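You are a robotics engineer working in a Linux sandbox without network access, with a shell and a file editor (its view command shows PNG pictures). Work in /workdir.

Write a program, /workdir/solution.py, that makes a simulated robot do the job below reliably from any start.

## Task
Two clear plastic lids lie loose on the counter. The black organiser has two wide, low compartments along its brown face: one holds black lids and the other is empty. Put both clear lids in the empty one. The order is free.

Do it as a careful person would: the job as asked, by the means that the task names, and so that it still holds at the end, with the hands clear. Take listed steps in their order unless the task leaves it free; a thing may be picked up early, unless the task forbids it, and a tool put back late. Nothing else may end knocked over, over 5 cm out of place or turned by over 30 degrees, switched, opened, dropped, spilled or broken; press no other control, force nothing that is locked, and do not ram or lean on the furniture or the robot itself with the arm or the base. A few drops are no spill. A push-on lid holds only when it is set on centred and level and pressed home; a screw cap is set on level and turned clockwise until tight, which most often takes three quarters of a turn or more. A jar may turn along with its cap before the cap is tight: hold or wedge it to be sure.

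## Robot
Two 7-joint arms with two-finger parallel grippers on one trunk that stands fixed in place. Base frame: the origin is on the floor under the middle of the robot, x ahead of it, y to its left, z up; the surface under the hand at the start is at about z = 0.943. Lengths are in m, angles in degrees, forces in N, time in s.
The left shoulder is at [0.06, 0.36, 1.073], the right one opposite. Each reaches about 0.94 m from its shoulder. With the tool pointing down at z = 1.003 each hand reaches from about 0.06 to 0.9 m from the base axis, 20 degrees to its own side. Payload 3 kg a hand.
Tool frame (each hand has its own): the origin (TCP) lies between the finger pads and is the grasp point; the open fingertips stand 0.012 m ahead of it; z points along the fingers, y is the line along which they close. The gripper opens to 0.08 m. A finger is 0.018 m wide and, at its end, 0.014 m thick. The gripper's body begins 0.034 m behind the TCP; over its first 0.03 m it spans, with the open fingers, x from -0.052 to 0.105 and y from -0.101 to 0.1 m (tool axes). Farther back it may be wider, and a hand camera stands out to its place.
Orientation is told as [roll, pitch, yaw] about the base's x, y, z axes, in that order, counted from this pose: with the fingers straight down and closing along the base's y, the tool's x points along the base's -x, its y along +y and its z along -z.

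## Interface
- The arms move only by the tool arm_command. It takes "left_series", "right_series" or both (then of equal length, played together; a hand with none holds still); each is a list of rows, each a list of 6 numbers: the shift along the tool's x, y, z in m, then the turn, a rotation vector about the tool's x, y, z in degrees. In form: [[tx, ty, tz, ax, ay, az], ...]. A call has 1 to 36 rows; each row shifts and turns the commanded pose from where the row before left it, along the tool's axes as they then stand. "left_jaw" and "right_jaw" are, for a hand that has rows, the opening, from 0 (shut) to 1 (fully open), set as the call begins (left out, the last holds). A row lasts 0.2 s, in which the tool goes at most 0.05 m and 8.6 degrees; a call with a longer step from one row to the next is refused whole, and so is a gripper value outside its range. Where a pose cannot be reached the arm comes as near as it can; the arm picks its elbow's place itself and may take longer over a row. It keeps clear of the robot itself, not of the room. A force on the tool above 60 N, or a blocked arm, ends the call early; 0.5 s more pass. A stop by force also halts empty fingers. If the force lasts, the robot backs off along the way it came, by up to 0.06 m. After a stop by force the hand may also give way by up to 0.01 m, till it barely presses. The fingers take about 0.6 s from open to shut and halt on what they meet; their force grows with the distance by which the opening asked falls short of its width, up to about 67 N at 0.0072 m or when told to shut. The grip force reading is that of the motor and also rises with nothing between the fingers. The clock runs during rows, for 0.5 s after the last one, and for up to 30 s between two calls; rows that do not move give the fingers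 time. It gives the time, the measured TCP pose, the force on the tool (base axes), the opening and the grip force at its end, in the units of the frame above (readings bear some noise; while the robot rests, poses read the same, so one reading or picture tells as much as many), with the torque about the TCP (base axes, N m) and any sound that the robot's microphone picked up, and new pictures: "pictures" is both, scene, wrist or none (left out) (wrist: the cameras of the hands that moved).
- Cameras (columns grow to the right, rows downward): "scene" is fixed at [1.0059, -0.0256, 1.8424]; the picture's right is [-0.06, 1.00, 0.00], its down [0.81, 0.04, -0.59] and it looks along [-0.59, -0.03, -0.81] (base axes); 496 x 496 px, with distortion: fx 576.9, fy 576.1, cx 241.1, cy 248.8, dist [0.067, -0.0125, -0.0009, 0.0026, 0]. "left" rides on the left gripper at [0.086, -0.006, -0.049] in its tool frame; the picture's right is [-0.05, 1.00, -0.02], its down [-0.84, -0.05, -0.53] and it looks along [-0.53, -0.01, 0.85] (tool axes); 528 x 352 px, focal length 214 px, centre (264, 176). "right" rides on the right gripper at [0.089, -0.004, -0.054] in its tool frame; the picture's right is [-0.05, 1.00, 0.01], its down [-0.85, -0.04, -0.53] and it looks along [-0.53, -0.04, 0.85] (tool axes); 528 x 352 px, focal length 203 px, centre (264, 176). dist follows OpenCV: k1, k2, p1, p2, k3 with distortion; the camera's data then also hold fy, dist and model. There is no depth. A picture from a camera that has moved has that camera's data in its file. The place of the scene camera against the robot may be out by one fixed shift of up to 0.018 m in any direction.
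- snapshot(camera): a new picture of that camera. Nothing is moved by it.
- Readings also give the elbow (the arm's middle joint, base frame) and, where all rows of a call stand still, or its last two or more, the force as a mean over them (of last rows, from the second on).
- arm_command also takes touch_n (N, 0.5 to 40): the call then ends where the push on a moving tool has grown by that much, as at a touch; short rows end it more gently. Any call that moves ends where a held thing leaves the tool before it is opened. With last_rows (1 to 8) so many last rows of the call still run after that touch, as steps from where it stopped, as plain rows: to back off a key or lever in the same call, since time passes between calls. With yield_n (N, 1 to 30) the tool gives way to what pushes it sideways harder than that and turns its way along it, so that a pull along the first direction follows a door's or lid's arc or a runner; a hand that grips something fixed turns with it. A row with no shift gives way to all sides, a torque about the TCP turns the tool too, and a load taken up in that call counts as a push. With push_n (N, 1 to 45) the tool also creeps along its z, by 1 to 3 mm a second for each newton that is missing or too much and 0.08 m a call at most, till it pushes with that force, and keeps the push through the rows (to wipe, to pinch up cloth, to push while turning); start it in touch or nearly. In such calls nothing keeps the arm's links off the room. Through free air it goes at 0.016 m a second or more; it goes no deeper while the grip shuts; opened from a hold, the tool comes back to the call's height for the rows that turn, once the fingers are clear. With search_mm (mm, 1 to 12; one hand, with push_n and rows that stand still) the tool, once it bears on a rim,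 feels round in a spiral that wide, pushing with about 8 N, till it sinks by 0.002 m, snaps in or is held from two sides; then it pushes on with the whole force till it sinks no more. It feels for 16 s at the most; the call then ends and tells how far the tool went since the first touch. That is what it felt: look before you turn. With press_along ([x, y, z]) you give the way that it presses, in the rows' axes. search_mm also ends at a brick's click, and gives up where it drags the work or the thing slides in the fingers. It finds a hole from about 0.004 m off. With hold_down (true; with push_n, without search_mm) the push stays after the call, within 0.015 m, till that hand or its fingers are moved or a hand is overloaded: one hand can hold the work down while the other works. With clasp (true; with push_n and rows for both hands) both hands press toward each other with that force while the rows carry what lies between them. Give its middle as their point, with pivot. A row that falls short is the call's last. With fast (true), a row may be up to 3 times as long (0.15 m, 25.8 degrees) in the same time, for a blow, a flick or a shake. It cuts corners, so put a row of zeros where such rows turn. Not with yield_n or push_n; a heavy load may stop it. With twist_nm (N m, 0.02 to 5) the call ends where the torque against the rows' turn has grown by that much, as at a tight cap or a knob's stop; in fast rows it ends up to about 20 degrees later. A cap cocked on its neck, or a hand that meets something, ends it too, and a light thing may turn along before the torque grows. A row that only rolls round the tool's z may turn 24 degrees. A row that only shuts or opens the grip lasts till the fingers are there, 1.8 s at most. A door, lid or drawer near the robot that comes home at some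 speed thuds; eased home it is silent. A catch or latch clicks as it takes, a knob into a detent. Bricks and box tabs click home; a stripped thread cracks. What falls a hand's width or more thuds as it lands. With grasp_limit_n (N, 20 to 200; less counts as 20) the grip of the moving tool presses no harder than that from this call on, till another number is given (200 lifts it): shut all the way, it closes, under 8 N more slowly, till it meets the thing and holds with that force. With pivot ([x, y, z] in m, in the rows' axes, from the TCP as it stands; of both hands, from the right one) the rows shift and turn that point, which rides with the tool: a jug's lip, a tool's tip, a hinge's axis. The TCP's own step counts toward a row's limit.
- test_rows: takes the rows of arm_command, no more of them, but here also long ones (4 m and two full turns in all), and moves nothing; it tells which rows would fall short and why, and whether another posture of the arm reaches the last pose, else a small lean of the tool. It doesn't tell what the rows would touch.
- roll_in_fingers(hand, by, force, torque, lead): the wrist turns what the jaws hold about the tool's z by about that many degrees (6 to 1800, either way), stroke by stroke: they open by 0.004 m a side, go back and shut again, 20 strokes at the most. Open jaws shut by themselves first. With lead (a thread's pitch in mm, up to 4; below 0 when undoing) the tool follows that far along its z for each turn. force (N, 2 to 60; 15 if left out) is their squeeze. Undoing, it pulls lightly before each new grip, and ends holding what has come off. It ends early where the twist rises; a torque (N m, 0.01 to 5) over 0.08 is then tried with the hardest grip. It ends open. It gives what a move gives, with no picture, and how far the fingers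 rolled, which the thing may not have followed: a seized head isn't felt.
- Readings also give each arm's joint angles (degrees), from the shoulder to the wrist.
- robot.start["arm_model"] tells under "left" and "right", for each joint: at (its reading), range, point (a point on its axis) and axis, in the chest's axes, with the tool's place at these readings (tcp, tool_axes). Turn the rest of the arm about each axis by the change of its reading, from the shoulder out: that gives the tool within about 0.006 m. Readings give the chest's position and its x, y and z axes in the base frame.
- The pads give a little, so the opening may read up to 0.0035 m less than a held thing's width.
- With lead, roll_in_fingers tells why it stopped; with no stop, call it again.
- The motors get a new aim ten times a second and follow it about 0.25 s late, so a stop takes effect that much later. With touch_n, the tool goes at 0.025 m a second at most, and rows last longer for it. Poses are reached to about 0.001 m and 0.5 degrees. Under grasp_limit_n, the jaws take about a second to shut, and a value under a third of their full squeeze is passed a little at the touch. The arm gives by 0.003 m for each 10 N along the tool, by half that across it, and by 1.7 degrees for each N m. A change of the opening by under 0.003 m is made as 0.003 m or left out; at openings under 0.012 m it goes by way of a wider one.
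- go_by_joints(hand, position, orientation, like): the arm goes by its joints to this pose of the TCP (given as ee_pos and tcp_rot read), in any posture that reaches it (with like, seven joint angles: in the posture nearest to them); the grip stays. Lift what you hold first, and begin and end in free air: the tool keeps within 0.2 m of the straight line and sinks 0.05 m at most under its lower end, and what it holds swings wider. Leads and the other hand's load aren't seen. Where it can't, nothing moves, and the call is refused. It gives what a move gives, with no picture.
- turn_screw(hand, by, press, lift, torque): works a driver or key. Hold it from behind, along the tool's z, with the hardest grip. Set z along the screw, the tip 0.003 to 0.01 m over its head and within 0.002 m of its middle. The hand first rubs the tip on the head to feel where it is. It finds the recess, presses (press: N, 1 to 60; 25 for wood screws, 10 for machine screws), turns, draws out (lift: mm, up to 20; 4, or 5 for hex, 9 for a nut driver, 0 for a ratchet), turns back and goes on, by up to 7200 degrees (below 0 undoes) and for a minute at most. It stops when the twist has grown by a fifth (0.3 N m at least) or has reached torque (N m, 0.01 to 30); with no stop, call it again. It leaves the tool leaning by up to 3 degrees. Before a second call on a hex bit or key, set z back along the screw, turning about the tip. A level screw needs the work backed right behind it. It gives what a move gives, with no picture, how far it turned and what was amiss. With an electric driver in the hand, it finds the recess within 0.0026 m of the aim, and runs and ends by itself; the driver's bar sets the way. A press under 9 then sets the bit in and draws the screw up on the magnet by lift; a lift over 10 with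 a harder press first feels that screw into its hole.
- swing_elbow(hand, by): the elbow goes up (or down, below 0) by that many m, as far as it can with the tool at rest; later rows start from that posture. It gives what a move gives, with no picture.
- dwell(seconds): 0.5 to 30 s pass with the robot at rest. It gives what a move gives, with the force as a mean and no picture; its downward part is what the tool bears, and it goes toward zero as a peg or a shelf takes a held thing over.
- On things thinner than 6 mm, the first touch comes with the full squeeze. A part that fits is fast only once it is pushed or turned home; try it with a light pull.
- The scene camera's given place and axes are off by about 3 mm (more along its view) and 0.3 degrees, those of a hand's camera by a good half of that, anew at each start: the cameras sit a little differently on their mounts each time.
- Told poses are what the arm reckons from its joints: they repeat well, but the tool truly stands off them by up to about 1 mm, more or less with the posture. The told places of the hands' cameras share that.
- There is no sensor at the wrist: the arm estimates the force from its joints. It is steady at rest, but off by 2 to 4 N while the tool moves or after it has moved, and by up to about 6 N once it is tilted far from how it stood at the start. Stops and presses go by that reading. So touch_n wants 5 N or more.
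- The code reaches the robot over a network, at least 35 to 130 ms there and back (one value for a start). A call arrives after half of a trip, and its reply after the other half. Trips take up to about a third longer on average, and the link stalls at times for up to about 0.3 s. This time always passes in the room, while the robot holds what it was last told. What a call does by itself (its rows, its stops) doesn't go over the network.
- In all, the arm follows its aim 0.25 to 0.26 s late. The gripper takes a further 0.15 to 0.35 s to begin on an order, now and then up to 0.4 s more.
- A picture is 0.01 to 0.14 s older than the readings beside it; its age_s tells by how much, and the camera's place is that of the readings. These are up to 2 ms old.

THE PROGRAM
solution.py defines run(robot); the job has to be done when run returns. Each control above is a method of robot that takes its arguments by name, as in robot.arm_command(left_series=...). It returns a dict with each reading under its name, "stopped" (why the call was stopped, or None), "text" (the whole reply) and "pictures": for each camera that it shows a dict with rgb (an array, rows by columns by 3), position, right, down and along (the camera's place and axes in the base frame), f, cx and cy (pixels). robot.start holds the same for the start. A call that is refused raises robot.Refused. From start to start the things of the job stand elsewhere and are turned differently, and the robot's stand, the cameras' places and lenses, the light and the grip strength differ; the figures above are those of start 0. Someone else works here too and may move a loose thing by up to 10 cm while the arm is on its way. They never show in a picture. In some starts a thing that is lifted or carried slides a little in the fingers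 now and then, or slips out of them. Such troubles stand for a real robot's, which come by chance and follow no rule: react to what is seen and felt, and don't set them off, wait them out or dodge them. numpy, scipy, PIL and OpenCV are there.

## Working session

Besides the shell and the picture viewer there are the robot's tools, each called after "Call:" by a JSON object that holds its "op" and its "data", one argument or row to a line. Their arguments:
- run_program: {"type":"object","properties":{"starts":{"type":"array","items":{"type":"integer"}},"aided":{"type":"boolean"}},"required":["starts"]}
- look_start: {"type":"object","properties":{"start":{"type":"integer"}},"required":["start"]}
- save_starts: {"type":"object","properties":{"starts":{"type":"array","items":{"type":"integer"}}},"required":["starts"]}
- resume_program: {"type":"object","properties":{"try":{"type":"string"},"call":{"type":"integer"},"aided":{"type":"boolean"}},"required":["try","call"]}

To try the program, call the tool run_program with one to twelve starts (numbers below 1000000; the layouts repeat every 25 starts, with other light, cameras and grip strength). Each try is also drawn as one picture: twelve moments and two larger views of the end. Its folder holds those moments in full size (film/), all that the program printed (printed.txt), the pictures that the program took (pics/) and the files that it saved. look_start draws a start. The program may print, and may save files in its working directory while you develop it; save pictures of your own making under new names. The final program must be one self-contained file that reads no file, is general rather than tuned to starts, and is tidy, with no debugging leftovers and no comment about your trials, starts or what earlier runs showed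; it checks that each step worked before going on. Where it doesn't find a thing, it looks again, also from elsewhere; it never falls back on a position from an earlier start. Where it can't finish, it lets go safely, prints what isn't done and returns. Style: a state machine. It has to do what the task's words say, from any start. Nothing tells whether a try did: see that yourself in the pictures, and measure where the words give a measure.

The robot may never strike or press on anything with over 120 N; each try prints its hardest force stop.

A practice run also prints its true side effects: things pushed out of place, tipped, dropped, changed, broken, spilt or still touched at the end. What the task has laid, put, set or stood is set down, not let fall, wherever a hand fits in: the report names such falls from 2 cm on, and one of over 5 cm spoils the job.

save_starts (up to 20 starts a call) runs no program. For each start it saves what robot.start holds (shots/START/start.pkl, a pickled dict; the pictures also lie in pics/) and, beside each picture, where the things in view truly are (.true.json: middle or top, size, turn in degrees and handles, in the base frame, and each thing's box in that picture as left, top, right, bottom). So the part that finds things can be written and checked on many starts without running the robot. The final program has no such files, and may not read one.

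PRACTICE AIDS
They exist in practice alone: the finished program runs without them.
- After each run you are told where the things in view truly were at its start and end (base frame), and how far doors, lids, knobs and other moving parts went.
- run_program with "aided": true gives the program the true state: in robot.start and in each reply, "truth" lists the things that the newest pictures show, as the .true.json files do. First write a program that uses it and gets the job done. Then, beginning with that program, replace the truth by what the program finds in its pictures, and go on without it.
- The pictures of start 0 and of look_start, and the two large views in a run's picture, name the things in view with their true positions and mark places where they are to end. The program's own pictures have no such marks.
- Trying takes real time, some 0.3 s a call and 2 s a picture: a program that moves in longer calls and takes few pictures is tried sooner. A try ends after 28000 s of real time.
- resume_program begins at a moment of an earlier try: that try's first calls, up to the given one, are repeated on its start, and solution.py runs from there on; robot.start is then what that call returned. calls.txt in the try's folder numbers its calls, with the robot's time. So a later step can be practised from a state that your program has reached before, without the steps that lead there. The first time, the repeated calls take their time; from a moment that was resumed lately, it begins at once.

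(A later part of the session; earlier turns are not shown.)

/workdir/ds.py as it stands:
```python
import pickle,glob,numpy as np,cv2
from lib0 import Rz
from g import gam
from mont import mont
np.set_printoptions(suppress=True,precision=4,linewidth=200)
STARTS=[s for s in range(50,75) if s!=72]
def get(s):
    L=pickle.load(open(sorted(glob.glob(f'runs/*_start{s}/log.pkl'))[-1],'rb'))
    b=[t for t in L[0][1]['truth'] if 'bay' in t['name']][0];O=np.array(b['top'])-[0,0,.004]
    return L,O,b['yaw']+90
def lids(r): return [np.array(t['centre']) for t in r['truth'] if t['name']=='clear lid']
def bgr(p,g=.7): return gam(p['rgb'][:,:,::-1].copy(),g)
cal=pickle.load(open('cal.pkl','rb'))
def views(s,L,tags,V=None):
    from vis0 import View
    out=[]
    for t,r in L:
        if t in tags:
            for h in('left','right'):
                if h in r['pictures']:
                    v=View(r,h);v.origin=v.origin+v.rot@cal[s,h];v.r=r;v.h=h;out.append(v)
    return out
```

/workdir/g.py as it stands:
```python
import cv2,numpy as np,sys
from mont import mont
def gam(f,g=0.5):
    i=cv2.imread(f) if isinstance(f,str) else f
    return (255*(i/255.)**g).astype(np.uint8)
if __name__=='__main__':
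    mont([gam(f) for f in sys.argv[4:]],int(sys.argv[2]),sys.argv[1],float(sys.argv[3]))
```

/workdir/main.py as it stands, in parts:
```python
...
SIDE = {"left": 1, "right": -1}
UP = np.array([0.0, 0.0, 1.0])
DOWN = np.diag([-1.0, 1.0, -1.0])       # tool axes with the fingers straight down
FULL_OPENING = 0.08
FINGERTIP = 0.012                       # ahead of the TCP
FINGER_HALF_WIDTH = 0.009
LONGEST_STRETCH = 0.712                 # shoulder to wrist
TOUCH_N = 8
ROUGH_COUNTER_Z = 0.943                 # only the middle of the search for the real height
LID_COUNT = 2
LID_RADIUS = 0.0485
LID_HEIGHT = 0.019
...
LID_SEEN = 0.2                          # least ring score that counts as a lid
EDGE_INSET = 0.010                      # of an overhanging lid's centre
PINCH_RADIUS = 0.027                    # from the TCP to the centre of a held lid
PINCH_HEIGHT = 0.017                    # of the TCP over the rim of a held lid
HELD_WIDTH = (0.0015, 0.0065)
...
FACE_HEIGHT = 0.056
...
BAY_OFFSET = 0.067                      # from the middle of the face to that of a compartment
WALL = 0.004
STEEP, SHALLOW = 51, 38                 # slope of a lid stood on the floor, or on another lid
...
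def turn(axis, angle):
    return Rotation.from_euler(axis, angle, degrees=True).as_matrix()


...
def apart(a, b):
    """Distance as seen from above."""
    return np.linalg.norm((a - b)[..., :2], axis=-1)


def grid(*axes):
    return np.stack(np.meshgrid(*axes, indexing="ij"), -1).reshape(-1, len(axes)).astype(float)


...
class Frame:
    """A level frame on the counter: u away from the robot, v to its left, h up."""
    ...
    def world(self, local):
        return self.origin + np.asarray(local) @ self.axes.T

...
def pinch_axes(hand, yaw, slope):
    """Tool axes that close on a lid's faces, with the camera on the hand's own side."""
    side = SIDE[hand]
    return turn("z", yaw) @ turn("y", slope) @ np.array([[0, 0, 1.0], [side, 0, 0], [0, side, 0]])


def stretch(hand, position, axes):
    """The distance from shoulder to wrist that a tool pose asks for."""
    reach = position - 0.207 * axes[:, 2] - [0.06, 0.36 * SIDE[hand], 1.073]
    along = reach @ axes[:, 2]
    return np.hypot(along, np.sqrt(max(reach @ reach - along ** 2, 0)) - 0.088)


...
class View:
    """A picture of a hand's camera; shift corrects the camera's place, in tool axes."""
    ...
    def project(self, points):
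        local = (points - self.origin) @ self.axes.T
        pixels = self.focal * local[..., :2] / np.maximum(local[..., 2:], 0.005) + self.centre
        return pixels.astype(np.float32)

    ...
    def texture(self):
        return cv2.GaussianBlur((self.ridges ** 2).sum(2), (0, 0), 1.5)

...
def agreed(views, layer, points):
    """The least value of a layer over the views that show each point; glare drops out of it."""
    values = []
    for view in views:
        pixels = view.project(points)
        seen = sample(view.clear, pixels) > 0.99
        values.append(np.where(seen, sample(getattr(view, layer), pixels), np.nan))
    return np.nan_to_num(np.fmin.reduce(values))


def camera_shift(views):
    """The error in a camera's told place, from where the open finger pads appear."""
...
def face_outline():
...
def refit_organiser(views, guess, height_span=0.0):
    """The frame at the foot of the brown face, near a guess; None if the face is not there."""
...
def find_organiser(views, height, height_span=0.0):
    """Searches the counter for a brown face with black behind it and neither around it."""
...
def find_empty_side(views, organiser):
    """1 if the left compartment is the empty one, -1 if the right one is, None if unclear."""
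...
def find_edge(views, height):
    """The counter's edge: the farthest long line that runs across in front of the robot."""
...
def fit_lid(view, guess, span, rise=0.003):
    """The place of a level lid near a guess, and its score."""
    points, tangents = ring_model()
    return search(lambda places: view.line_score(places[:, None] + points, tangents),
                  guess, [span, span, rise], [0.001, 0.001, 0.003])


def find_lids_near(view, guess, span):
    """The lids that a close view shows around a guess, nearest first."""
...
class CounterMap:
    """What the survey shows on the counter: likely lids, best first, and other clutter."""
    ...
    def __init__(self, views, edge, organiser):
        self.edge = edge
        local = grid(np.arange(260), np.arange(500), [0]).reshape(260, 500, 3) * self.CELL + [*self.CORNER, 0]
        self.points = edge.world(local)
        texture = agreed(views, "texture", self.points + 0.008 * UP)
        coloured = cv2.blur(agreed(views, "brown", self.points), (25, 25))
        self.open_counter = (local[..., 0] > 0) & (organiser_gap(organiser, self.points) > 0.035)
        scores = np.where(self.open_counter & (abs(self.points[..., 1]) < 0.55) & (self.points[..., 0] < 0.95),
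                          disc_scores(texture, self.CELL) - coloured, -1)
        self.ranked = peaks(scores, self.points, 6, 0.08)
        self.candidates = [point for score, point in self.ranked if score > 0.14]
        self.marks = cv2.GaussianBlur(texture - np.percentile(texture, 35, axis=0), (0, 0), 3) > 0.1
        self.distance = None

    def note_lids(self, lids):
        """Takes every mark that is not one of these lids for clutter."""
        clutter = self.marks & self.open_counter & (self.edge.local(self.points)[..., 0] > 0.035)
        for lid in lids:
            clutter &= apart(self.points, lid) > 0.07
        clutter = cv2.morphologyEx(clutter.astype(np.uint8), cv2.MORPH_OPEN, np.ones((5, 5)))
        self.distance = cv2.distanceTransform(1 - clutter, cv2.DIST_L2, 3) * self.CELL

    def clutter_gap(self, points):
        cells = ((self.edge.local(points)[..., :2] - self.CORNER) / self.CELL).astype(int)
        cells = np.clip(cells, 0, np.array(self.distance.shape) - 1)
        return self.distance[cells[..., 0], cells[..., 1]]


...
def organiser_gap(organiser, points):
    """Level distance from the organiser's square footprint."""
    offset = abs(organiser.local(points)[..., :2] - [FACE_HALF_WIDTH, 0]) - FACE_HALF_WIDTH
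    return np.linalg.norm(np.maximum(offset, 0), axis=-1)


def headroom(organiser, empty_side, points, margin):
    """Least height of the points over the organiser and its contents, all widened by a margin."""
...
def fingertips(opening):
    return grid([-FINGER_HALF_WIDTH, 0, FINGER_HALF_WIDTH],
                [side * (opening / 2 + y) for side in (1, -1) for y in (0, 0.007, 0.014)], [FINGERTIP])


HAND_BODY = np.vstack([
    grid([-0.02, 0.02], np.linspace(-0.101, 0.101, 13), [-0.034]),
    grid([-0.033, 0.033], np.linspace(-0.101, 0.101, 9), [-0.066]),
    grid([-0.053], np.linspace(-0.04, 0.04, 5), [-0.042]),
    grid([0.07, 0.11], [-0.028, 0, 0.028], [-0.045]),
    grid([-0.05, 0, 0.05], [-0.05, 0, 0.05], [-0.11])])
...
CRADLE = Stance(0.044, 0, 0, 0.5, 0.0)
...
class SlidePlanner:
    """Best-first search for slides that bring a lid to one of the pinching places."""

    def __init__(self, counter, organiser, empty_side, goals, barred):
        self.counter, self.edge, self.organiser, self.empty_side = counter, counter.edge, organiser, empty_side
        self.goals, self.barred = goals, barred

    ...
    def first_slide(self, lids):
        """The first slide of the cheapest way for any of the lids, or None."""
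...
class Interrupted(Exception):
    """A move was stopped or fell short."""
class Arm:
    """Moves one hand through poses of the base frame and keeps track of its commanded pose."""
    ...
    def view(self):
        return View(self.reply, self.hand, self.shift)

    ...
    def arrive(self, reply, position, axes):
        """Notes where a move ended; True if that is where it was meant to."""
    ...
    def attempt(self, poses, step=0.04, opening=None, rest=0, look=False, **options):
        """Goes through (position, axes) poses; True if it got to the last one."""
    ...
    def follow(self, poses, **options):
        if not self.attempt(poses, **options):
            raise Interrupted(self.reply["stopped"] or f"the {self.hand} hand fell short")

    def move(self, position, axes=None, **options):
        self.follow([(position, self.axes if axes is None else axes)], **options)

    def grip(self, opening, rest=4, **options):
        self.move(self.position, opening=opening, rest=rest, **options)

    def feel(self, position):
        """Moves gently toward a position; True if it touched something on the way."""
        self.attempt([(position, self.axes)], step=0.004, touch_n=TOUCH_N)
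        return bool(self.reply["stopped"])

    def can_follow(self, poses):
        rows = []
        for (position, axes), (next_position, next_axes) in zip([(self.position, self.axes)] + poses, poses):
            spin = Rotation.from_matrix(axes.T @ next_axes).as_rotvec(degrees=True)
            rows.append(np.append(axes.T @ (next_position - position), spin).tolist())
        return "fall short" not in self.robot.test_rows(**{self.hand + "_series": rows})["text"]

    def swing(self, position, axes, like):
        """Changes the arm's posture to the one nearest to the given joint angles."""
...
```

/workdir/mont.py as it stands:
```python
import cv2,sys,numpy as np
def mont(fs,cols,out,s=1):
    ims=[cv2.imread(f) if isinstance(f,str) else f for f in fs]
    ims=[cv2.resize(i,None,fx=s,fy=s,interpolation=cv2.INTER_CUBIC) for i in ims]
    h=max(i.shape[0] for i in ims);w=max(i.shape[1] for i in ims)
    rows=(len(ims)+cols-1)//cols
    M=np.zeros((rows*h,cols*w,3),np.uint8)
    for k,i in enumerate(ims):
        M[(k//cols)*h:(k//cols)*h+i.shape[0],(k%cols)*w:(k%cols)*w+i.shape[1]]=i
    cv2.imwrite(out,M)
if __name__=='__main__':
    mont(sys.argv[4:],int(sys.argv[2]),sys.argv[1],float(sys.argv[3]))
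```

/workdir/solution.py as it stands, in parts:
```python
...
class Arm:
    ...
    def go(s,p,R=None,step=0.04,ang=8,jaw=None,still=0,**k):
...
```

View /workdir/v/a.jpg

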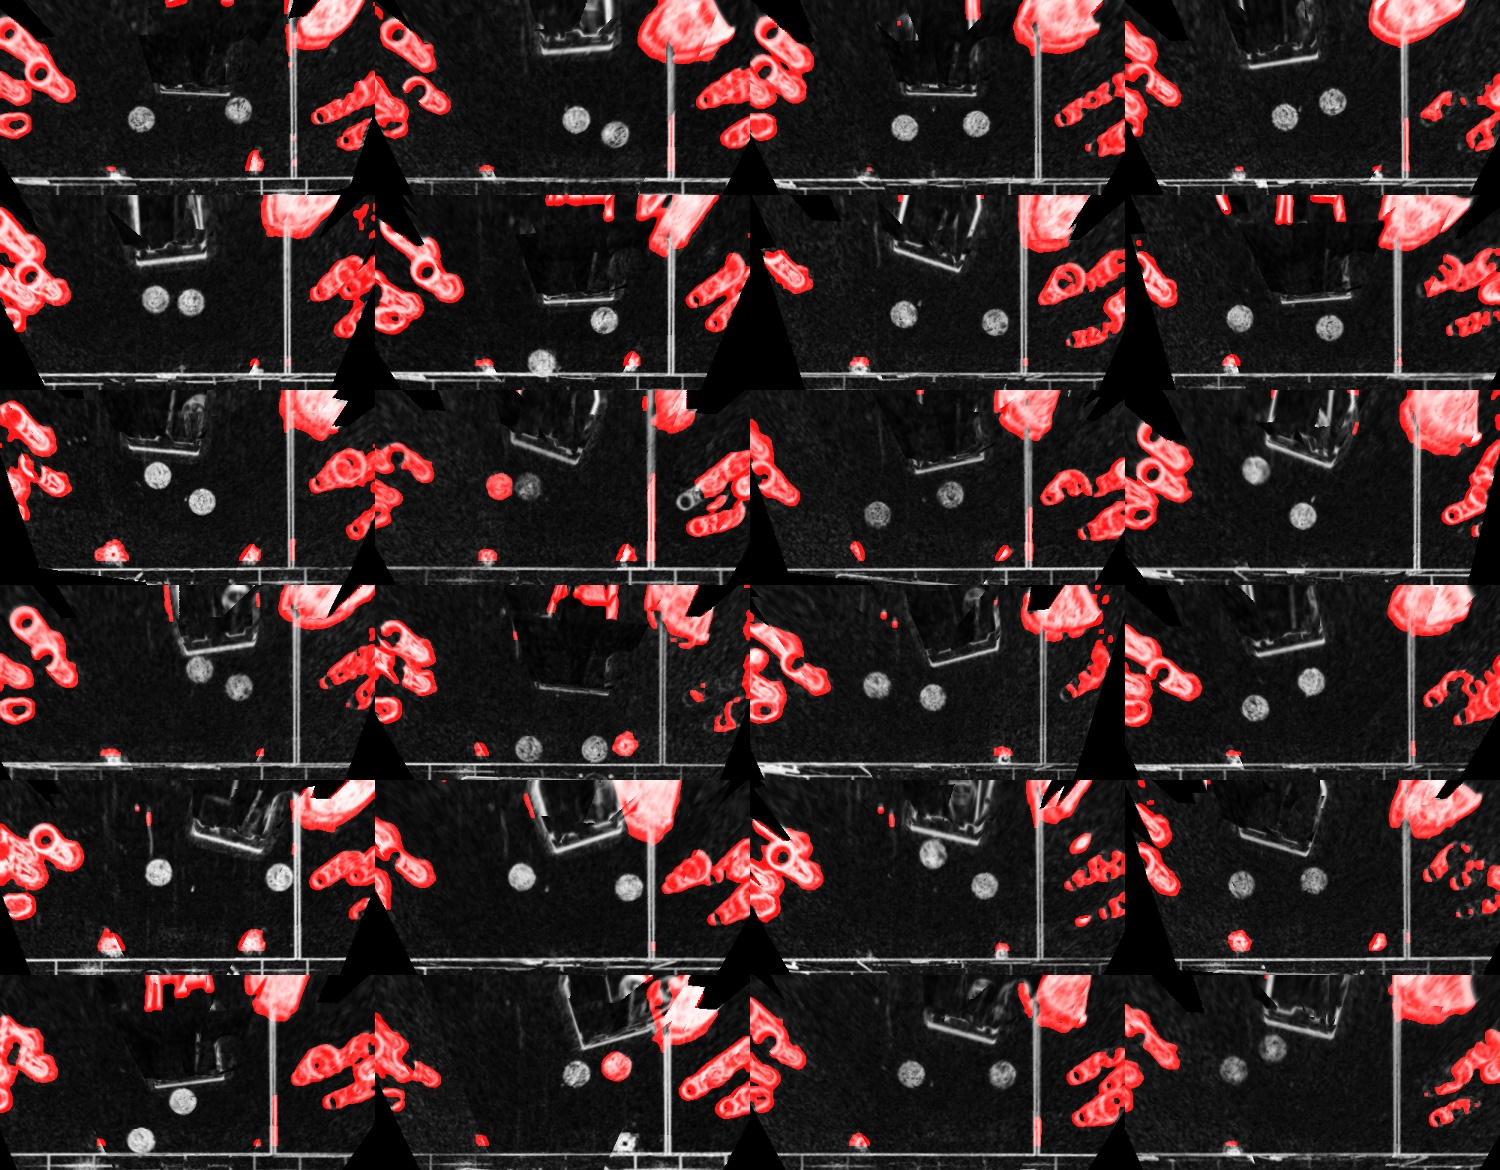

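```bash
cd /workdir && cat > job.txt <<'E'
# ---------------------------------------------------------------- the job

UPRIGHT_POSTURE = [0, -20, 0, 110, 0, 90, 0]
LEVEL_POSTURE = [85, 10, 0, 140, -95, 88, 60]
SURVEY_POSES = ((0.55, 0.2, 0), (0.36, 0.16, 10), (0.37, 0.45, 10))      # x, y to the side, pitch
SURVEY_SHIFTS = ((0, 0, 0), (0.04, 0.04, -0.03), (-0.04, -0.04, 0.03))
SURVEY_HEIGHT = ROUGH_COUNTER_Z + 0.34
PINCH_PLACES = (0.03, 0.09, 0.15)       # along the edge, away from the pinching arm's side
MOST_STEPS = 150
MOST_EMPTY_SURVEYS = 3


class Job:
    """The state machine: each state is a method that returns the next one, or None at the end."""

    def __init__(self, robot):
        self.robot = robot
        self.arms = {hand: Arm(robot, hand) for hand in SIDE}
        self.arm = self.arms["left"]    # the one at work; the other is parked
        self.organiser = self.empty_side = self.edge = self.counter = None
        self.measured = False           # counter height and edge are confirmed by touch
        self.lids = []                  # seen on the counter from close by
        self.guesses = []               # places still to look at
        self.barred = []                # slides that the arms cannot make
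        self.holding = False
        self.stowed = 0
        self.pile = None                # place of the lowest lid in the compartment
        self.empty_surveys = self.nudges = 0

    def run(self):
        state = self.survey
        for _ in range(MOST_STEPS):
            try:
                state = state()
            except (Interrupted, self.robot.Refused) as trouble:
                print(f"{state.__name__}: {trouble}")
                state = self.recover
            if state is None:
                break
        self.finish()

    # ------------------------------------------------------------ helpers

    def park(self, arm):
        if not arm.parked:
            x, y, pitch = SURVEY_POSES[-1]
            local = self.edge.local(arm.position)
            clear = self.edge.world([min(local[0], 0.15), local[1], 0.27])
            arm.attempt(self.route(arm, clear, arm.axes), opening=FULL_OPENING)
            arm.swing(np.array([x, y * arm.side, SURVEY_HEIGHT]), turn("y", pitch) @ DOWN, UPRIGHT_POSTURE)
            arm.parked = True

    def use(self, hand):
        if self.arm.hand != hand:
            self.park(self.arm)
            self.arm = self.arms[hand]
        return self.arm

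    def route(self, arm, position, axes):
        """Poses that lead up, across over everything on the counter, and down to a pose."""
        spin = Rotation.from_matrix(arm.axes.T @ axes).as_rotvec()
        if apart(arm.position, position) < 0.015 and np.linalg.norm(spin) < 0.1:
            return [(position, axes)]
        height, hand = self.edge.origin[2] + 0.14, np.vstack([HAND_BODY, fingertips(FULL_OPENING)])
        swept = np.array([np.append((arm.position + share * (position - arm.position))[:2], height)
                          + hand @ (arm.axes @ Rotation.from_rotvec(share * spin).as_matrix()).T
                          for share in np.linspace(0, 1, 20)])
        height += max(0.015 - headroom(self.organiser, self.empty_side, swept, 0.02), 0)
        return [(np.maximum(arm.position, [-9, -9, height]), arm.axes),
                (np.maximum(position, [-9, -9, height]), axes), (position, axes)]

    def unwind(self, arm, axes):
        """Makes a large turn of the hand by the joints, at the parking place."""
        if Rotation.from_matrix(arm.axes.T @ axes).magnitude() > np.radians(125):
            self.park(arm)
            arm.swing(arm.position, axes, UPRIGHT_POSTURE)

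    def hands_for(self, place):
        """Both hands, the better placed one first."""
        return sorted(SIDE, key=lambda hand: -SIDE[hand] * place[1] - 0.2 * (hand == self.arm.hand and place[0] < 0.6))

    def free_spot(self, least_inset):
        """A bare place on the counter, near the robot."""
        spots = self.edge.world(grid(least_inset + np.arange(0, 0.16, 0.02), np.arange(-0.24, 0.25, 0.02), [0]))
        room = [np.full(len(spots), 0.15), organiser_gap(self.organiser, spots), self.counter.clutter_gap(spots)]
        room += [apart(spots, lid) for lid in self.lids + self.guesses]
        return spots[(np.min(room, 0) - 0.1 * apart(spots, self.edge.origin)).argmax()]

    def bay(self, u, h):
        """A point on the empty compartment's middle line."""
        return self.organiser.world([u, self.empty_side * BAY_OFFSET, h])

    def standing_pose(self, hand, slope, floor, least_depth=0.0):
        """Tool pose and yaw at which a held lid stands just inside the compartment's front wall."""
        depth = max(WALL + 0.006 + (FACE_HEIGHT - floor - 0.002) / np.tan(np.radians(slope)), least_depth)
        options = []
        for skew in range(-21, 22, 3):
            axes = pinch_axes(hand, self.organiser.yaw + skew, slope)
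            u, _, h = self.organiser.local(self.bay(depth, floor + 0.002) - axes @ held_foot(hand))
            excess = max(stretch(hand, self.bay(u, h), axes) - LONGEST_STRETCH, 0)
            options.append((abs(skew) + 3000 * excess, skew, self.bay(u, h), axes))
        strain, skew, position, axes = min(options, key=lambda option: option[0])
        return position, axes, self.organiser.yaw + skew, strain

    def placing_hands(self):
        """The hands that reach into the compartment best."""
        strain = {hand: self.standing_pose(hand, STEEP, WALL)[3] for hand in SIDE}
        return [hand for hand in SIDE if strain[hand] <= min(strain.values())]

    def overhanging(self):
        """A lid that lies ready at the edge and the hand to take it, or None."""
        for lid, hand in itertools.product(self.lids, self.placing_hands()):
            inset, along, _ = self.edge.local(lid)
            if inset < EDGE_INSET + 0.0045 and PINCH_PLACES[0] - 0.02 < -SIDE[hand] * along < PINCH_PLACES[-1] + 0.02:
                return lid, hand
        return None

    def doubt(self, lid, guess):
        """Drops a lid's known place and looks for it around a guess."""
        self.lids = [other for other in self.lids if apart(other, lid) > 0.01]
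        self.guesses.insert(0, guess)
        return self.locate

    def check_hold(self):
        self.holding = self.arm.width > HELD_WIDTH[0]
        if not self.holding:
            raise Interrupted("the lid is no longer in the fingers")

    def sight_organiser(self):
        """Measures the organiser in the newest picture; gives how far the compartment's place changed."""
        views, before = [self.arm.view()], self.bay(0, 0)
        found = refit_organiser(views, self.organiser) or find_organiser(views, self.edge.origin[2])
        if found is None:
            raise Interrupted("the organiser is not in view")
        self.organiser = found
        return apart(self.bay(0, 0), before)

    # ------------------------------------------------------------ states

    def survey(self):
        """Looks over the counter with both hands' cameras, from other places each time."""
        if self.empty_surveys >= MOST_EMPTY_SURVEYS:
            return None
        shift = np.array(SURVEY_SHIFTS[self.empty_surveys])
        self.empty_surveys += 1
        replies = []
        for x, y, pitch in SURVEY_POSES:
            poses = {hand: (shift + [x, y * side, SURVEY_HEIGHT], turn("y", pitch) @ DOWN) for hand, side in SIDE.items()}
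            rows = {hand + "_series": arm.rows([poses[hand]]) for hand, arm in self.arms.items()}
            count = max(map(len, rows.values())) + 1
            replies.append(self.robot.arm_command(
                pictures="wrist", **{name: part + [[0.0] * 6] * (count - len(part)) for name, part in rows.items()}))
            for hand, arm in self.arms.items():
                arm.arrive(replies[-1], *poses[hand])
        for hand, arm in self.arms.items():
            arm.parked = True
            if not self.measured:
                arm.shift = camera_shift([View(reply, hand, np.zeros(3)) for reply in replies])
        views = [View(reply, hand, arm.shift) for reply in replies for hand, arm in self.arms.items()]
        if self.measured:
            organiser = find_organiser(views[:2], self.edge.origin[2])
        else:
            organiser = find_organiser(views[:2], ROUGH_COUNTER_Z, 0.024)
        if organiser is None:
            return self.survey
        self.organiser = organiser
        if not self.measured:
            self.empty_side = find_empty_side(views[:2], organiser)
            self.edge = find_edge(views[2:4], organiser.origin[2])
            if self.edge is None or self.empty_side is None:
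                return self.survey
        self.counter = CounterMap(views, self.edge, organiser)
        self.lids, self.guesses = [], list(self.counter.candidates)
        self.counter.note_lids(self.guesses[:LID_COUNT - self.stowed])
        return self.locate if self.measured else self.measure

    def measure(self):
        """Confirms the counter's height and its edge by light touches."""
        arm, seen, spot = self.arm, self.edge, self.free_spot(0.05)
        axes = seen.axes @ DOWN
        arm.follow(self.route(arm, spot + 0.045 * UP, axes), opening=0)
        touched = arm.feel(spot - 0.005 * UP)
        height = arm.position[2] - FINGERTIP
        if not touched or abs(height - spot[2]) > 0.011:
            raise Interrupted("the counter is not at the height where it was seen")
        touches = []
        for side in (1, -1):
            along = max(side * np.array([0.09, 0.05, 0.14]),
                        key=lambda v: min([0.09] + [apart(seen.world([0, v, 0]), lid) for lid in self.guesses]))
            outside = np.append(seen.world([-0.03, along, 0])[:2], height - 0.002)
            arm.follow([(arm.position + 0.05 * UP, axes), (outside + 0.045 * UP, axes)])
            if arm.feel(outside) or not arm.feel(outside + 0.04 * seen.ahead):
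                raise Interrupted("the counter's edge was not felt where it was seen")
            touches.append(arm.position + FINGER_HALF_WIDTH * seen.ahead)
            arm.move(outside, axes)
        arm.move(arm.position + 0.05 * UP)
        if max(abs(seen.local(touch)[0]) for touch in touches) > 0.009:
            raise Interrupted("the counter's edge was not felt where it was seen")
        line = touches[0] - touches[1]
        self.edge = Frame([*np.mean(touches, 0)[:2], height], np.degrees(np.arctan2(-line[0], line[1])))
        self.organiser.origin[2] = height
        self.guesses = [np.append(guess[:2], height) for guess in self.guesses]
        self.measured = True
        return self.locate

    def locate(self):
        """Looks at likely places from close by until every lid that is still out is known."""
        wanted = LID_COUNT - self.stowed
        if len(self.lids) >= wanted or not self.guesses:
            return self.choose if self.lids else self.survey
        guess = self.guesses.pop(0)
        if any(apart(guess, lid) < 0.05 for lid in self.lids):
            return self.locate
        arm, axes = self.use(self.hands_for(guess)[0]), self.edge.axes @ DOWN
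        self.unwind(arm, axes)
        inset, along, _ = self.edge.local(guess)
        for back, aside in ((0.045, 0), (0, 0.05)):
            position = self.edge.world([max(inset - back, 0.03), along + aside * arm.side, 0.14])
            while stretch(arm.hand, position, axes) > LONGEST_STRETCH - 0.01 and position[0] > 0.3:
                position[0] -= 0.01
            arm.attempt(self.route(arm, position, axes), opening=FULL_OPENING, look=True)
            if arm.reply["stopped"]:
                raise Interrupted(arm.reply["stopped"])
            found = [lid for lid in find_lids_near(arm.view(), guess, 0.22) if organiser_gap(self.organiser, lid) > 0.02]
            fresh = [lid for lid in found if all(apart(lid, known) > 0.05 for known in self.lids)]
            self.lids = (found + [known for known in self.lids if all(apart(lid, known) > 0.07 for lid in found)])[:wanted]
            if fresh:
                self.empty_surveys = 0
                break
        return self.locate

    def choose(self):
        return self.pinch if self.overhanging() else self.slide

    def slide(self):
        """Pushes a lid one stretch of its way to the edge."""
        goals = [(self.edge.world([EDGE_INSET, -SIDE[hand] * along, 0]), abs(along - PINCH_PLACES[1]))
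                 for hand in self.placing_hands() for along in PINCH_PLACES]
        planner = SlidePlanner(self.counter, self.edge, self.organiser, self.empty_side, goals, self.barred)
        slide = planner.first_slide(self.lids)
        if slide is None:
            print("There is no free way to slide a lid to the edge.")
            return None
        for hand in filter(slide.within_reach, self.hands_for(slide.start)):
            arm = self.use(hand)
            self.unwind(arm, slide.axes)
            approach = self.route(arm, slide.first + 0.06 * UP, slide.axes)
            if arm.can_follow(approach + [(slide.first, slide.axes), (slide.last, slide.axes)]):
                break
        else:
            self.barred.append(slide)
            return self.slide
        lid = slide.start
        arm.follow(approach, opening=slide.stance.opening, rest=3, look=True)
        place, fit = fit_lid(arm.view(), lid, 0.01)
        if fit < LID_STILL_THERE or apart(place, lid) > 0.004:
            return self.doubt(lid, lid)
        arm.move(slide.first + 0.025 * UP, step=0.012)
        if not arm.attempt([(slide.first, slide.axes)], step=0.005, touch_n=TOUCH_N, look=slide.stance is CRADLE):
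            return self.doubt(lid, lid)
        if slide.stance is CRADLE and fit_lid(arm.view(), lid, 0.005)[1] < LID_STILL_THERE:
            return self.doubt(lid, lid)
        if slide.length > 0.04:
            arm.move(slide.last - 0.02 * slide.way, step=0.011)
        arm.follow([(slide.last, slide.axes)] * 2 + [(slide.last - 0.008 * slide.way, slide.axes)], step=0.004)
        return self.doubt(lid, slide.end)

    def pinch(self):
        """Takes the overhanging part of a lid by its faces and lifts it over the counter."""
        lid, hand = self.overhanging()
        arm, axes = self.use(hand), pinch_axes(hand, self.edge.yaw, 0)
        inset, along, _ = self.edge.local(lid)
        arm.move(np.maximum(arm.position, [-9, -9, lid[2] + 0.24]), opening=0.052)
        arm.swing(self.edge.world([-0.04, along, 0.22]), axes, LEVEL_POSTURE)
        arm.move(self.edge.world([-0.065, along, 0.085]), axes, look=True)
        place, fit = fit_lid(arm.view(), lid, 0.008)
        if fit < LID_STILL_THERE or apart(place, lid) > 0.006:
            raise Interrupted("the lid is no longer at the edge")
        outside = self.edge.world([-0.065, along, PINCH_HEIGHT])
        inside = self.edge.world([min(inset - PINCH_RADIUS, -FINGERTIP - 0.002), along, PINCH_HEIGHT])
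        arm.move(outside, step=0.02)
        arm.move(inside, step=0.005, touch_n=TOUCH_N)
        arm.grip(0, rest=14, grasp_limit_n=20)
        lifted = HELD_WIDTH[0] < arm.width and arm.attempt([(inside + 0.008 * UP, axes)], step=0.004, rest=2)
        if not (lifted and HELD_WIDTH[0] < arm.width < HELD_WIDTH[1]):
            arm.attempt([(inside, axes)], step=0.004)
            arm.grip(0.052)
            raise Interrupted("the lid was not pinched properly")
        self.holding = True
        return self.carry

    def placing(self):
        """The standing pose for the held lid: on the compartment's floor, or on the lid that lies there."""
        if self.pile is None:
            return self.standing_pose(self.arm.hand, STEEP, WALL)
        return self.standing_pose(self.arm.hand, SHALLOW, WALL + LID_HEIGHT, self.organiser.local(self.pile)[0] - 0.016)

    def carry(self):
        """Brings the lid low over the counter to the front of the compartment."""
        arm, along = self.arm, self.edge.local(self.arm.position)[1]
        arm.follow([(self.edge.world([0.012, along, 0.04]), arm.axes),
                    (self.edge.world([0.07, along, 0.1]), pinch_axes(arm.hand, self.edge.yaw, 45))], step=0.008, look=True)
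        self.check_hold()
        for _ in range(3):
            arm.move(self.bay(-0.1, 0.11), self.placing()[1], step=0.018, look=True)
            self.check_hold()
            if self.sight_organiser() < 0.015:
                break
        return self.stand

    def stand(self):
        """Stands the lid in the compartment, leaning on the front wall, and lets go."""
        arm = self.arm
        position, axes, _, _ = self.placing()
        above = position + 0.045 * UP - 0.025 * self.organiser.ahead
        arm.follow([(self.bay(-0.07, 0.145), axes), (above + 0.02 * UP - 0.015 * self.organiser.ahead, axes), (above, axes)],
                   step=0.012, look=True)
        self.check_hold()
        if self.sight_organiser() > 0.01:
            arm.move(arm.position + 0.03 * UP)
            return self.stand
        position, axes, _, _ = self.placing()
        arm.attempt([(position, axes)], step=0.005, touch_n=TOUCH_N)
        if np.linalg.norm(arm.position - position) > 0.012:
            raise Interrupted("the lid did not go down into the compartment")
        arm.grip(0.06, grasp_limit_n=200)
        self.holding, self.nudges = False, 0
        arm.move(position - 0.045 * axes[:, 2], step=0.008, look=True)
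        return self.flatten

    def flatten(self):
        """Pushes the leaning lid through the notch, so that it slides down flat."""
        arm = self.arm
        _, axes, yaw, _ = self.placing()
        if self.pile is not None:
            axes = pinch_axes(arm.hand, yaw, 44)
        arm.move(arm.position - 0.018 * arm.side * arm.axes[:, 1], axes, opening=0, rest=4)
        arm.follow([(self.bay(-0.008, 0.061), axes), (self.bay(0.015, 0.061), axes)], step=0.003)
        arm.follow([(self.bay(-0.005, 0.09), axes), (self.bay(-0.03, 0.17), axes)], step=0.015)
        return self.inspect

    def inspect(self):
        """Looks into the compartment."""
        arm = self.arm
        arm.grip(FULL_OPENING, look=True)
        place, fit = fit_lid(arm.view(), self.bay(0.076, WALL), 0.03)
        if fit > LID_SEEN:
            self.pile, self.stowed = place, self.stowed + 1
        self.park(arm)
        return None if self.stowed == LID_COUNT else self.locate

    def recover(self):
        """Frees the hand and starts afresh from a survey."""
        self.let_go()
        return self.survey

    def let_go(self):
        """Sets a held lid down on the counter, draws the hand back and parks it."""
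        arm = self.arm
        if self.holding and arm.width > HELD_WIDTH[0]:
            axes = pinch_axes(arm.hand, self.edge.yaw, 42)
            position = self.free_spot(0.16) + 0.003 * UP - axes @ held_foot(arm.hand)
            arm.attempt(self.route(arm, position + 0.04 * UP, axes), step=0.015)
            arm.feel(position)
            arm.attempt([(arm.position, axes)], opening=FULL_OPENING, rest=4, grasp_limit_n=200)
        self.holding = False
        if not arm.parked:
            arm.attempt([(arm.position - 0.055 * arm.axes[:, 2], arm.axes)], step=0.008)
            self.park(arm)

    def finish(self):
        try:
            self.let_go()
        except (Interrupted, self.robot.Refused) as trouble:
            print(f"The {self.arm.hand} hand could not be parked: {trouble}")
        if self.stowed == LID_COUNT:
            print("Done: both clear lids lie in the compartment that was empty.")
        else:
            print(f"Not done: {LID_COUNT - self.stowed} of {LID_COUNT} clear lids not seen lying in the compartment.")


def run(robot):
    Job(robot).run()
E
python3 - <<'E'
s=open('/workdir/main.py').read()
def rep(a,b):
    global s
    assert s.count(a)==1,a
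    s=s.replace(a,b)
rep('#JOB\n',open('/workdir/job.txt').read())
rep('''def stretch(hand''','''def held_foot(hand):
    """The far end of a held lid's rim, in tool axes."""
    return np.array([0, -SIDE[hand] * PINCH_HEIGHT, PINCH_RADIUS + LID_RADIUS - 0.001])


def stretch(hand''')
rep('''EDGE_INSET = ''','''LID_STILL_THERE = 0.14                  # the same, where one was seen just before
EDGE_INSET = ''')
rep('''    def __init__(self, counter, organiser, empty_side, goals, barred):
        self.counter, self.edge, self.organiser, self.empty_side = counter, counter.edge, organiser, empty_side''','''    def __init__(self, counter, edge, organiser, empty_side, goals, barred):
        self.counter, self.edge, self.organiser, self.empty_side = counter, edge, organiser, empty_side''')
rep('''    """The least value of a layer over the views that show each point; glare drops out of it."""
    values = []
''','''    """The least value of a layer over the nearest views of each point; glare drops out of it."""
    values, ranges = [], []
''')
rep('''    return np.nan_to_num(np.fmin.reduce(values))''','''        ranges.append(np.where(seen, apart(points, view.origin), np.inf))
    nearest = np.argsort(ranges, 0)[:3]
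    return np.nan_to_num(np.fmin.reduce(np.take_along_axis(np.array(values), nearest, 0)))''')
rep('''        self.marks = cv2.GaussianBlur(texture - np.percentile(texture, 35, axis=0), (0, 0), 3) > 0.1
''','''        marks = (cv2.GaussianBlur(texture, (0, 0), 2) > np.median(texture[self.open_counter]) + 0.08).astype(np.uint8)
        seams = cv2.morphologyEx(cv2.morphologyEx(marks, cv2.MORPH_OPEN, np.ones((70, 1))), cv2.MORPH_TOPHAT, np.ones((1, 18)))
        self.marks = marks > cv2.dilate(seams, np.ones((1, 7)))
''')
open('/workdir/main.py','w').write(s)
E
cat > dev.txt <<'E'


# ---- development wrapper
import pickle, time
np.set_printoptions(suppress=True, precision=4, linewidth=200)
def run(robot):
    log=[];cur={'state':'start','truth':robot.start.get('truth',[])}
    class Rec:
        start=robot.start;Refused=robot.Refused
        def __getattr__(s,n):
            def f(**k):
                r=getattr(robot,n)(**k);cur['n']=cur.get('n',0)+1
                if n=='test_rows':
                    if 'short' in r['text']: print('   test',r['text'][:200])
                    return r
                if r.get('pictures'): cur['truth']=r.get('truth',[])
                log.append((cur['state'],dict(r,call=cur['n'],shift={h:a.shift for h,a in job.arms.items()},org=job.organiser and (job.organiser.origin,job.organiser.yaw),edge=job.edge and (job.edge.origin,job.edge.yaw))))
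                odd=[(a,r[a]) for a in r if a not in robot.start and 'mean force' not in a and 'joints allow' not in a and not(cur['state']=='measure' and 'stopped' in a)]
                if odd: print('   call',cur['n'],str(odd)[:260])
                return r
            return f
    job=Job(Rec());G=globals()
    def tl(): return [t for t in cur['truth'] if t['name']=='clear lid']
    def wrap(name):
        f=getattr(job,name)
        def g():
            cur['state']=name;t0=time.time();n=cur.get('n',0)
            try: return f()
            finally:
                if cur.get('n',0)>n:
                    a=job.arm;s=''
                    if name=='survey' and job.counter: s=[(round(q,2),p[:2].round(2).tolist()) for q,p in job.counter.ranked[:4]]
                    elif name=='locate': s=[(job.edge.local(l)[:2].round(4).tolist(),round(float(min([apart(l,np.array(t['centre'])) for t in tl()]+[9])),4)) for l in job.lids]
                    elif name=='carry': s=[((a.axes.T@(t['centre']-a.position)).round(3).tolist(),t['tilt']) for t in tl() if np.linalg.norm(t['centre']-a.position)<.07]
                    elif name in('stand','inspect'): s=[(job.organiser.local(np.array(t['centre'])).round(3).tolist(),t['tilt']) for t in tl()]
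                    print(n,name,a.hand[0],'w',a.width,s)
        g.__name__=name;setattr(job,name,g)
    for n in STATES: wrap(n)
    f0=fit_lid
    def fl(v,g,span,*a,**k):
        p,s=f0(v,g,span,*a,**k)
        if cur['state']!='locate' or s>.17: print(f'    fit {s:.2f}',((p-g)*1e3).round(1))
        return p,s
    G['fit_lid']=fl;p0=SlidePlanner.first_slide
    def fs(s,l):
        t0=time.time();r=p0(s,l)
        if r: print('    plan',tuple(r.stance)[:3],round(r.heading),round(r.length,3),f'{time.time()-t0:.1f}s')
        return r
    SlidePlanner.first_slide=fs
    try: job.run()
    finally: G['fit_lid']=f0;SlidePlanner.first_slide=p0;pickle.dump(log,open('log.pkl','wb'))
STATES='survey measure locate slide pinch carry stand flatten inspect recover'.split()
E
cat main.py dev.txt > solution.py; python3 -c "import solution"
```

```text
(no output)
```

Call:
{"op": "run_program", "data": {
  "starts": [77,95],
  "aided": true
}}

```text
start 77: the program ran to its end; ended at 322 s after 135 calls; force stops 0; side effects: none; picture: runs/013_start77/film.png
truly, at the start (base frame, m): clear lid middle [0.558, -0.168, 0.951], turned -172.0 degrees; organiser front left bay top [0.762, 0.025, 0.945], turned -95.0 degrees; clear lid middle [0.557, 0.119, 0.951], turned 57.0 degrees
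truly, at the end (base frame, m): clear lid middle [0.749, 0.03, 0.962], turned -177.0 degrees; organiser front left bay top [0.762, 0.025, 0.945], turned -95.0 degrees; clear lid middle [0.756, 0.03, 0.955], turned 73.0 degrees; clear plastic cup middle [0.437, -0.644, 0.994], turned -39.0 degrees; clear plastic cup middle [0.565, -0.525, 0.994], turned -106.0 degrees; clear plastic cup middle [0.629, -0.643, 0.994], turned -74.0 degrees
truly, parts that move: top counter chest drawer slides from 0 (shut) to 475 (open) mm: 0 at the start, 0 to 0 on the way, 0 at the end; second counter chest drawer slides from 0 (shut) to 475 (open) mm: 0 at the start, 0 to 0 on the way, 0 at the end
.3  1.5 -2.3]
45 locate r w 0.0801 [([0.0117, 0.0885], 0.0015), ([0.2232, -0.1588], 0.0015)]
    fit 0.12 [-5.  -2.3  0. ]
46 pinch r w 0.0522 
pinch: the lid is no longer at the edge
49 recover r w 0.0801 
52 survey r w 0.0801 [(0.34, [0.56, -0.17]), (0.29, [0.36, 0.09]), (0.15, [0.86, 0.53]), (0.13, [0.72, 0.55])]
    fit 0.60 [-1.5  3.3 -2.3]
55 locate r w 0.0801 [([0.2233, -0.1588], 0.0016)]
    fit 0.46 [-0.3  1.5 -1.5]
56 locate r w 0.0801 [([0.0117, 0.0885], 0.0015), ([0.2233, -0.1588], 0.0016)]
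    fit 0.13 [1.8 2.  3. ]
57 pinch r w 0.0522 
pinch: the lid is no longer at the edge
60 recover r w 0.0801 
63 survey r w 0.0801 [(0.34, [0.56, -0.17]), (0.3, [0.36, 0.09]), (0.16, [0.86, 0.53]), (0.13, [0.72, 0.55])]
    fit 0.60 [ 1.2  0.3 -1.5]
66 locate r w 0.0801 [([0.2232, -0.1587], 0.0014)]
    fit 0.45 [-0.3  1.5 -1.5]
67 locate r w 0.0801 [([0.0117, 0.0885], 0.0015), ([0.2232, -0.1587], 0.0014)]
    fit 0.15 [2.2 2.  3. ]
68 pinch r w 0.0046 
75 carry r w 0.0042 [([0.0, 0.007, 0.025], 51)]
77 stand r w 0.0605 [([-0.112, -0.147, 0.009], 0), ([0.065, 0.069, 0.013], 0)]
81 flatten r w 0.0 
    fit 0.81 [-10.    3.3  -1.5]
84 inspect r w 0.0798 [([-0.112, -0.147, 0.009], 0), ([0.065, 0.069, 0.013], 0)]
    fit 0.06 [-7.   1.8 -3. ]
87 pinch r w 0.0518 
pinch: the lid is no longer at the edge
90 recover r w 0.0798 
93 survey r w 0.0798 [(0.35, [0.56, -0.17]), (0.17, [0.86, 0.53]), (0.12, [0.36, -0.24]), (0.12, [0.72, 0.55])]
    fit 0.52 [-2.   0.5 -1.5]
96 locate r w 0.0798 [([0.223, -0.1586], 0.0012)]
    plan (0.044, 0, 0) -73 0.264 0.7s
    fit 0.53 [-1.  -0.8 -0.7]
    fit 0.40 [-0.8 -0.5  0. ]
97 slide r w 0.0437 
    fit 0.62 [ 2.2 -1.5 -2.3]
103 locate r w 0.0798 [([0.1373, 0.0886], 0.0021)]
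    plan (0.044, 0, 0) -3 0.127 0.1s
    fit 0.40 [-0.5  0.8 -1.5]
    fit 0.13 [ 2.5  0.3 -2.2]
104 slide r w 0.0437 
    fit 0.59 [-0.5  0.3 -1.5]
108 locate r w 0.0798 [([0.1368, 0.0888], 0.0016)]
    plan (0.044, 0, 0) -3 0.127 0.1s
    fit 0.39 [ 0.   0.3 -0.8]
    fit 0.17 [ 3.  -0.5 -3. ]
109 slide r w 0.0437 
    fit 0.60 [ 1.5 -0.5 -1.5]
115 locate r w 0.0798 [([0.0115, 0.0896], 0.0016)]
    fit 0.18 [2.5 1.5 3. ]
116 pinch r w 0.0038 
123 carry r w 0.0038 [([-0.0, 0.01, 0.026], 44)]
125 stand r w 0.0605 [([0.061, 0.067, 0.02], 8), ([0.068, 0.068, 0.013], 0)]
129 flatten r w 0.0 
    fit 0.54 [-7.5  3.3 -3. ]
132 inspect r w 0.0801 [([0.061, 0.067, 0.02], 8), ([0.068, 0.068, 0.013], 0)]
Done: both clear lids lie in the compartment that was empty.

start 95: the program ran to its end; ended at 417 s after 178 calls; force stops 0; side effects: clear lid was dropped, not set down; picture: runs/013_start95/film.png
truly, at the start (base frame, m): clear lid middle [0.509, 0.029, 0.943], turned -144.0 degrees; organiser front left bay top [0.644, 0.085, 0.938], turned -79.0 degrees; clear lid middle [0.343, 0.186, 0.943], turned -75.0 degrees; black lid middle [0.659, -0.058, 1.026], turned -102.0 degrees; black lid middle [0.659, -0.058, 1.018], turned 112.0 degrees; black lid middle [0.659, -0.057, 1.01], turned 11.0 degrees; black lid middle [0.659, -0.057, 1.002], turned 157.0 degrees; black lid middle [0.659, -0.057, 0.994], turned -12.0 degrees; paper cup middle [0.795, -0.031, 1.105], turned 3.0 degrees; black lid middle [0.659, -0.057, 0.986], turned 22.0 degrees; paper cup middle [0.775, 0.073, 1.105], turned -176.0 degrees; black lid middle [0.659, -0.057, 0.978], turned 101.0 degrees; black lid middle [0.659, -0.056, 0.97], turned -68.0 degrees; black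 lid middle [0.659, -0.056, 0.963], turned -124.0 degrees; black lid middle [0.659, -0.056, 0.955], turned -1.0 degrees; black lid middle [0.659, -0.056, 0.947], turned -102.0 degrees
truly, at the end (base frame, m): clear lid middle [0.423, -0.369, 0.943], turned -37.0 degrees; organiser front left bay top [0.644, 0.085, 0.938], turned -79.0 degrees; clear lid middle [0.34, -0.233, 0.943], turned -49.0 degrees; clear plastic cup middle [0.55, -0.577, 0.986], turned -27.0 degrees; clear plastic cup middle [0.639, -0.438, 0.986], turned -91.0 degrees; paper cup middle [0.604, 0.606, 0.98], turned -96.0 degrees; clear plastic cup middle [0.686, -0.565, 0.986], turned -8.0 degrees
truly, parts that move: top counter chest drawer slides from 0 (shut) to 475 (open) mm: 0 at the start, 0 to 0 on the way, 0 at the end; second counter chest drawer slides from 0 (shut) to 475 (open) mm: 0 at the start, 0 to 0 on the way, 0 at the end
0.08 [([0.0793, -0.2103], 0.0083), ([0.2119, 0.0166], 0.0008)]
    plan (0.044, 0, 0) -38 0.092 0.1s
    fit 0.10 [-0.3  7.  -2.2]
112 slide r w 0.0441 
    fit 0.19 [-1.2  0.   4.5]
    fit 0.19 [-6.2  4.   4.5]
    fit 0.19 [11.8 -5.   4.5]
    fit 0.19 [ -1.  -15.5  -1.5]
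114 locate r w 0.08 [([0.2119, 0.0166], 0.0008)]
    plan (0.0, 90, 18) -72 0.03 0.7s
    fit 0.58 [-0.2  0.3  0.8]
116 slide r w 0.0 
    fit 0.55 [0.8 0.  0. ]
121 locate r w 0.08 [([0.2049, 0.0455], 0.0011)]
    plan (0.072, 0, 20) 3 0.055 0.2s
    fit 0.67 [0.2 0.3 0. ]
122 slide r w 0.072 
    fit 0.51 [0.5 0.8 0.7]
128 locate r w 0.08 [([0.1504, 0.0462], 0.0006)]
    plan (0.044, 0, 0) 10 0.141 0.1s
    fit 0.49 [ 0.5  0.5 -0.8]
    fit 0.31 [0.3 0.3 0. ]
129 slide r w 0.0441 
    fit 0.64 [ 1.2 -0.3 -0.8]
135 locate r w 0.08 [([0.0112, 0.0297], 0.0006)]
    fit 0.31 [-3.5 -0.5 -0.8]
136 pinch r w 0.0044 
143 carry r w 0.0044 [([-0.0, 0.007, 0.025], 50)]
145 stand r w 0.0044 [([0.001, 0.068, 0.094], 51), ([-0.235, -0.177, 0.009], 180)]
stand: the organiser is not in view
   call 152 [('heard', 'thud')]
146 recover r w 0.08 
152 survey r w 0.08 [(0.44, [0.34, -0.23]), (0.41, [0.42, -0.37]), (0.09, [0.65, -0.45]), (0.05, [0.54, -0.31])]
    fit 0.18 [ 7.   3.5 -2.2]
155 locate r w 0.08 []
    fit 0.21 [6.  0.  4.5]
    fit 0.26 [-0.5 -1.  -1.5]
157 locate r w 0.08 [([0.108, -0.3754], 0.007), ([0.0347, -0.2226], 0.0146)]
    plan (0.044, 0, 0) -68 0.077 0.1s
    fit 0.09 [ 4.   2.  -2.2]
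158 slide r w 0.0441 
    fit 0.21 [12.8 15.7  0. ]
160 locate r w 0.08 [([0.1209, -0.3814], 0.0207)]
    plan (0.044, 0, 0) -87 0.18 0.1s
    fit 0.08 [ 9.   4.8 -3.8]
162 slide r w 0.0441 
    fit 0.22 [-11.5   5.5   3. ]
    fit 0.18 [-0.5 -0.3 -1.5]
    fit 0.18 [14.5 14.8 -1.5]
164 locate r w 0.08 [([0.1098, -0.3752], 0.0087)]
    plan (0.044, 0, 0) -87 0.18 0.1s
    fit 0.09 [ 5.5  8.8 -1.5]
165 slide r w 0.0441 
    fit 0.28 [-2.2 -0.2  4.5]
    fit 0.21 [3.  0.5 0. ]
167 locate r w 0.08 [([0.1075, -0.3753], 0.0065), ([0.0338, -0.2238], 0.0132)]
    plan (0.044, 0, 0) -69 0.078 0.1s
    fit 0.09 [ 6.7 -2.  -3.7]
168 slide r w 0.0441 
    fit 0.18 [-6.   0.5 -3.8]
170 locate r w 0.08 [([0.1075, -0.3753], 0.0065)]
    plan (0.044, 0, 0) -87 0.18 0.1s
    fit 0.09 [1.  9.7 3. ]
172 slide r w 0.0441 
    fit 0.25 [ 0.8 -0.2  4.5]
    fit 0.21 [2.3 1.5 0. ]
174 locate r w 0.08 [([0.1082, -0.3756], 0.0072), ([0.0339, -0.2231], 0.0138)]
Not done: 2 of 2 clear lids not seen lying in the compartment.
```

```bash
cd /workdir && cat > show.py <<'E'
import sys,glob,pickle,numpy as np,cv2,main as M
from ds import bgr,mont
def load(s): return pickle.load(open(sorted(glob.glob(f'runs/*_start{s}/log.pkl'))[-1],'rb'))
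def draw(t,r,h,ov=True):
    v=M.View(r,h,r['shift'][h]);i=bgr(r['pictures'][h])
    if ov and r['org']:
        for p in v.project(M.Frame(*r['org']).world(M.face_outline()[0])): cv2.circle(i,(int(np.clip(p[0],-9,999)+.5),int(np.clip(p[1],-9,999)+.5)),1,(0,255,0),-1)
    cv2.putText(i,f"{r['call']} {t}",(5,20),0,.7,(0,0,255),2);return i
if __name__=='__main__':
    ims=[]
    for a in sys.argv[1:]:
        s,cs=a.split(':');cs=cs.split(',')
        for t,r in load(s):
            if str(r['call']) in cs or t in cs: ims+=[draw(t,r,h) for h in r['pictures'] if h!='scene']
    mont(ims[:12],3,'v/a.jpg',.9)
E
head -24 runs/013_start95/printed.txt; python3 show.py 95:145,146,139 77:49,107,71; python3 - <<'E'
from show import *
for s in(77,95):
    L=load(s);print([r['edge'] for t,r in L if t=='locate'][0])
E
```

```text
0 survey l w 0.08 [(0.52, [0.51, 0.03]), (0.51, [0.35, 0.19]), (0.09, [0.95, 0.04]), (0.09, [0.65, -0.45])]
3 measure l w 0.0 
    fit 0.65 [-2.5 -2.5 -0.7]
14 locate l w 0.08 [([0.2111, 0.0159], 0.0005)]
    fit 0.59 [-2.3  0.3 -0.8]
15 locate l w 0.08 [([0.0555, 0.1836], 0.0006), ([0.2111, 0.0159], 0.0005)]
    plan (0.044, 0, 0) 40 0.057 0.1s
    fit 0.52 [ 0.   0.  -0.8]
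    fit 0.42 [0.3 0.  0. ]
16 slide l w 0.0439 
    fit 0.59 [1.  1.5 0. ]
22 locate l w 0.08 [([0.0111, 0.1514], 0.0005), ([0.2111, 0.0159], 0.0005)]
    fit 0.24 [-3.  -0.5 -0.8]
23 pinch r w 0.0042 
32 carry r w 0.0042 [([0.0, 0.011, 0.026], 58)]
34 stand r w 0.0042 [([-0.07, 0.032, 0.009], 0), ([-0.002, 0.068, 0.092], 58)]
stand: the organiser is not in view
35 recover r w 0.08 
41 survey r w 0.08 [(0.52, [0.51, 0.03]), (0.44, [0.39, -0.2]), (0.07, [0.66, -0.46]), (0.06, [0.6, -0.31])]
    fit 0.55 [-1.  -1.5  0. ]
44 locate r w 0.08 [([0.2119, 0.0166], 0.0008)]
    fit 0.22 [ 4.5 -2.8  3.7]
45 locate r w 0.08 [([0.0793, -0.21], 0.0083), ([0.2119, 0.0166], 0.0008)]
    plan (0.044, 0, 0) -37 0.092 0.1s
(array([0.3436, 0.0002, 0.9419]), np.float64(-2.699133699875236))
(array([ 0.2992, -0.0003,  0.9343]), np.float64(3.4983047622744508))
```

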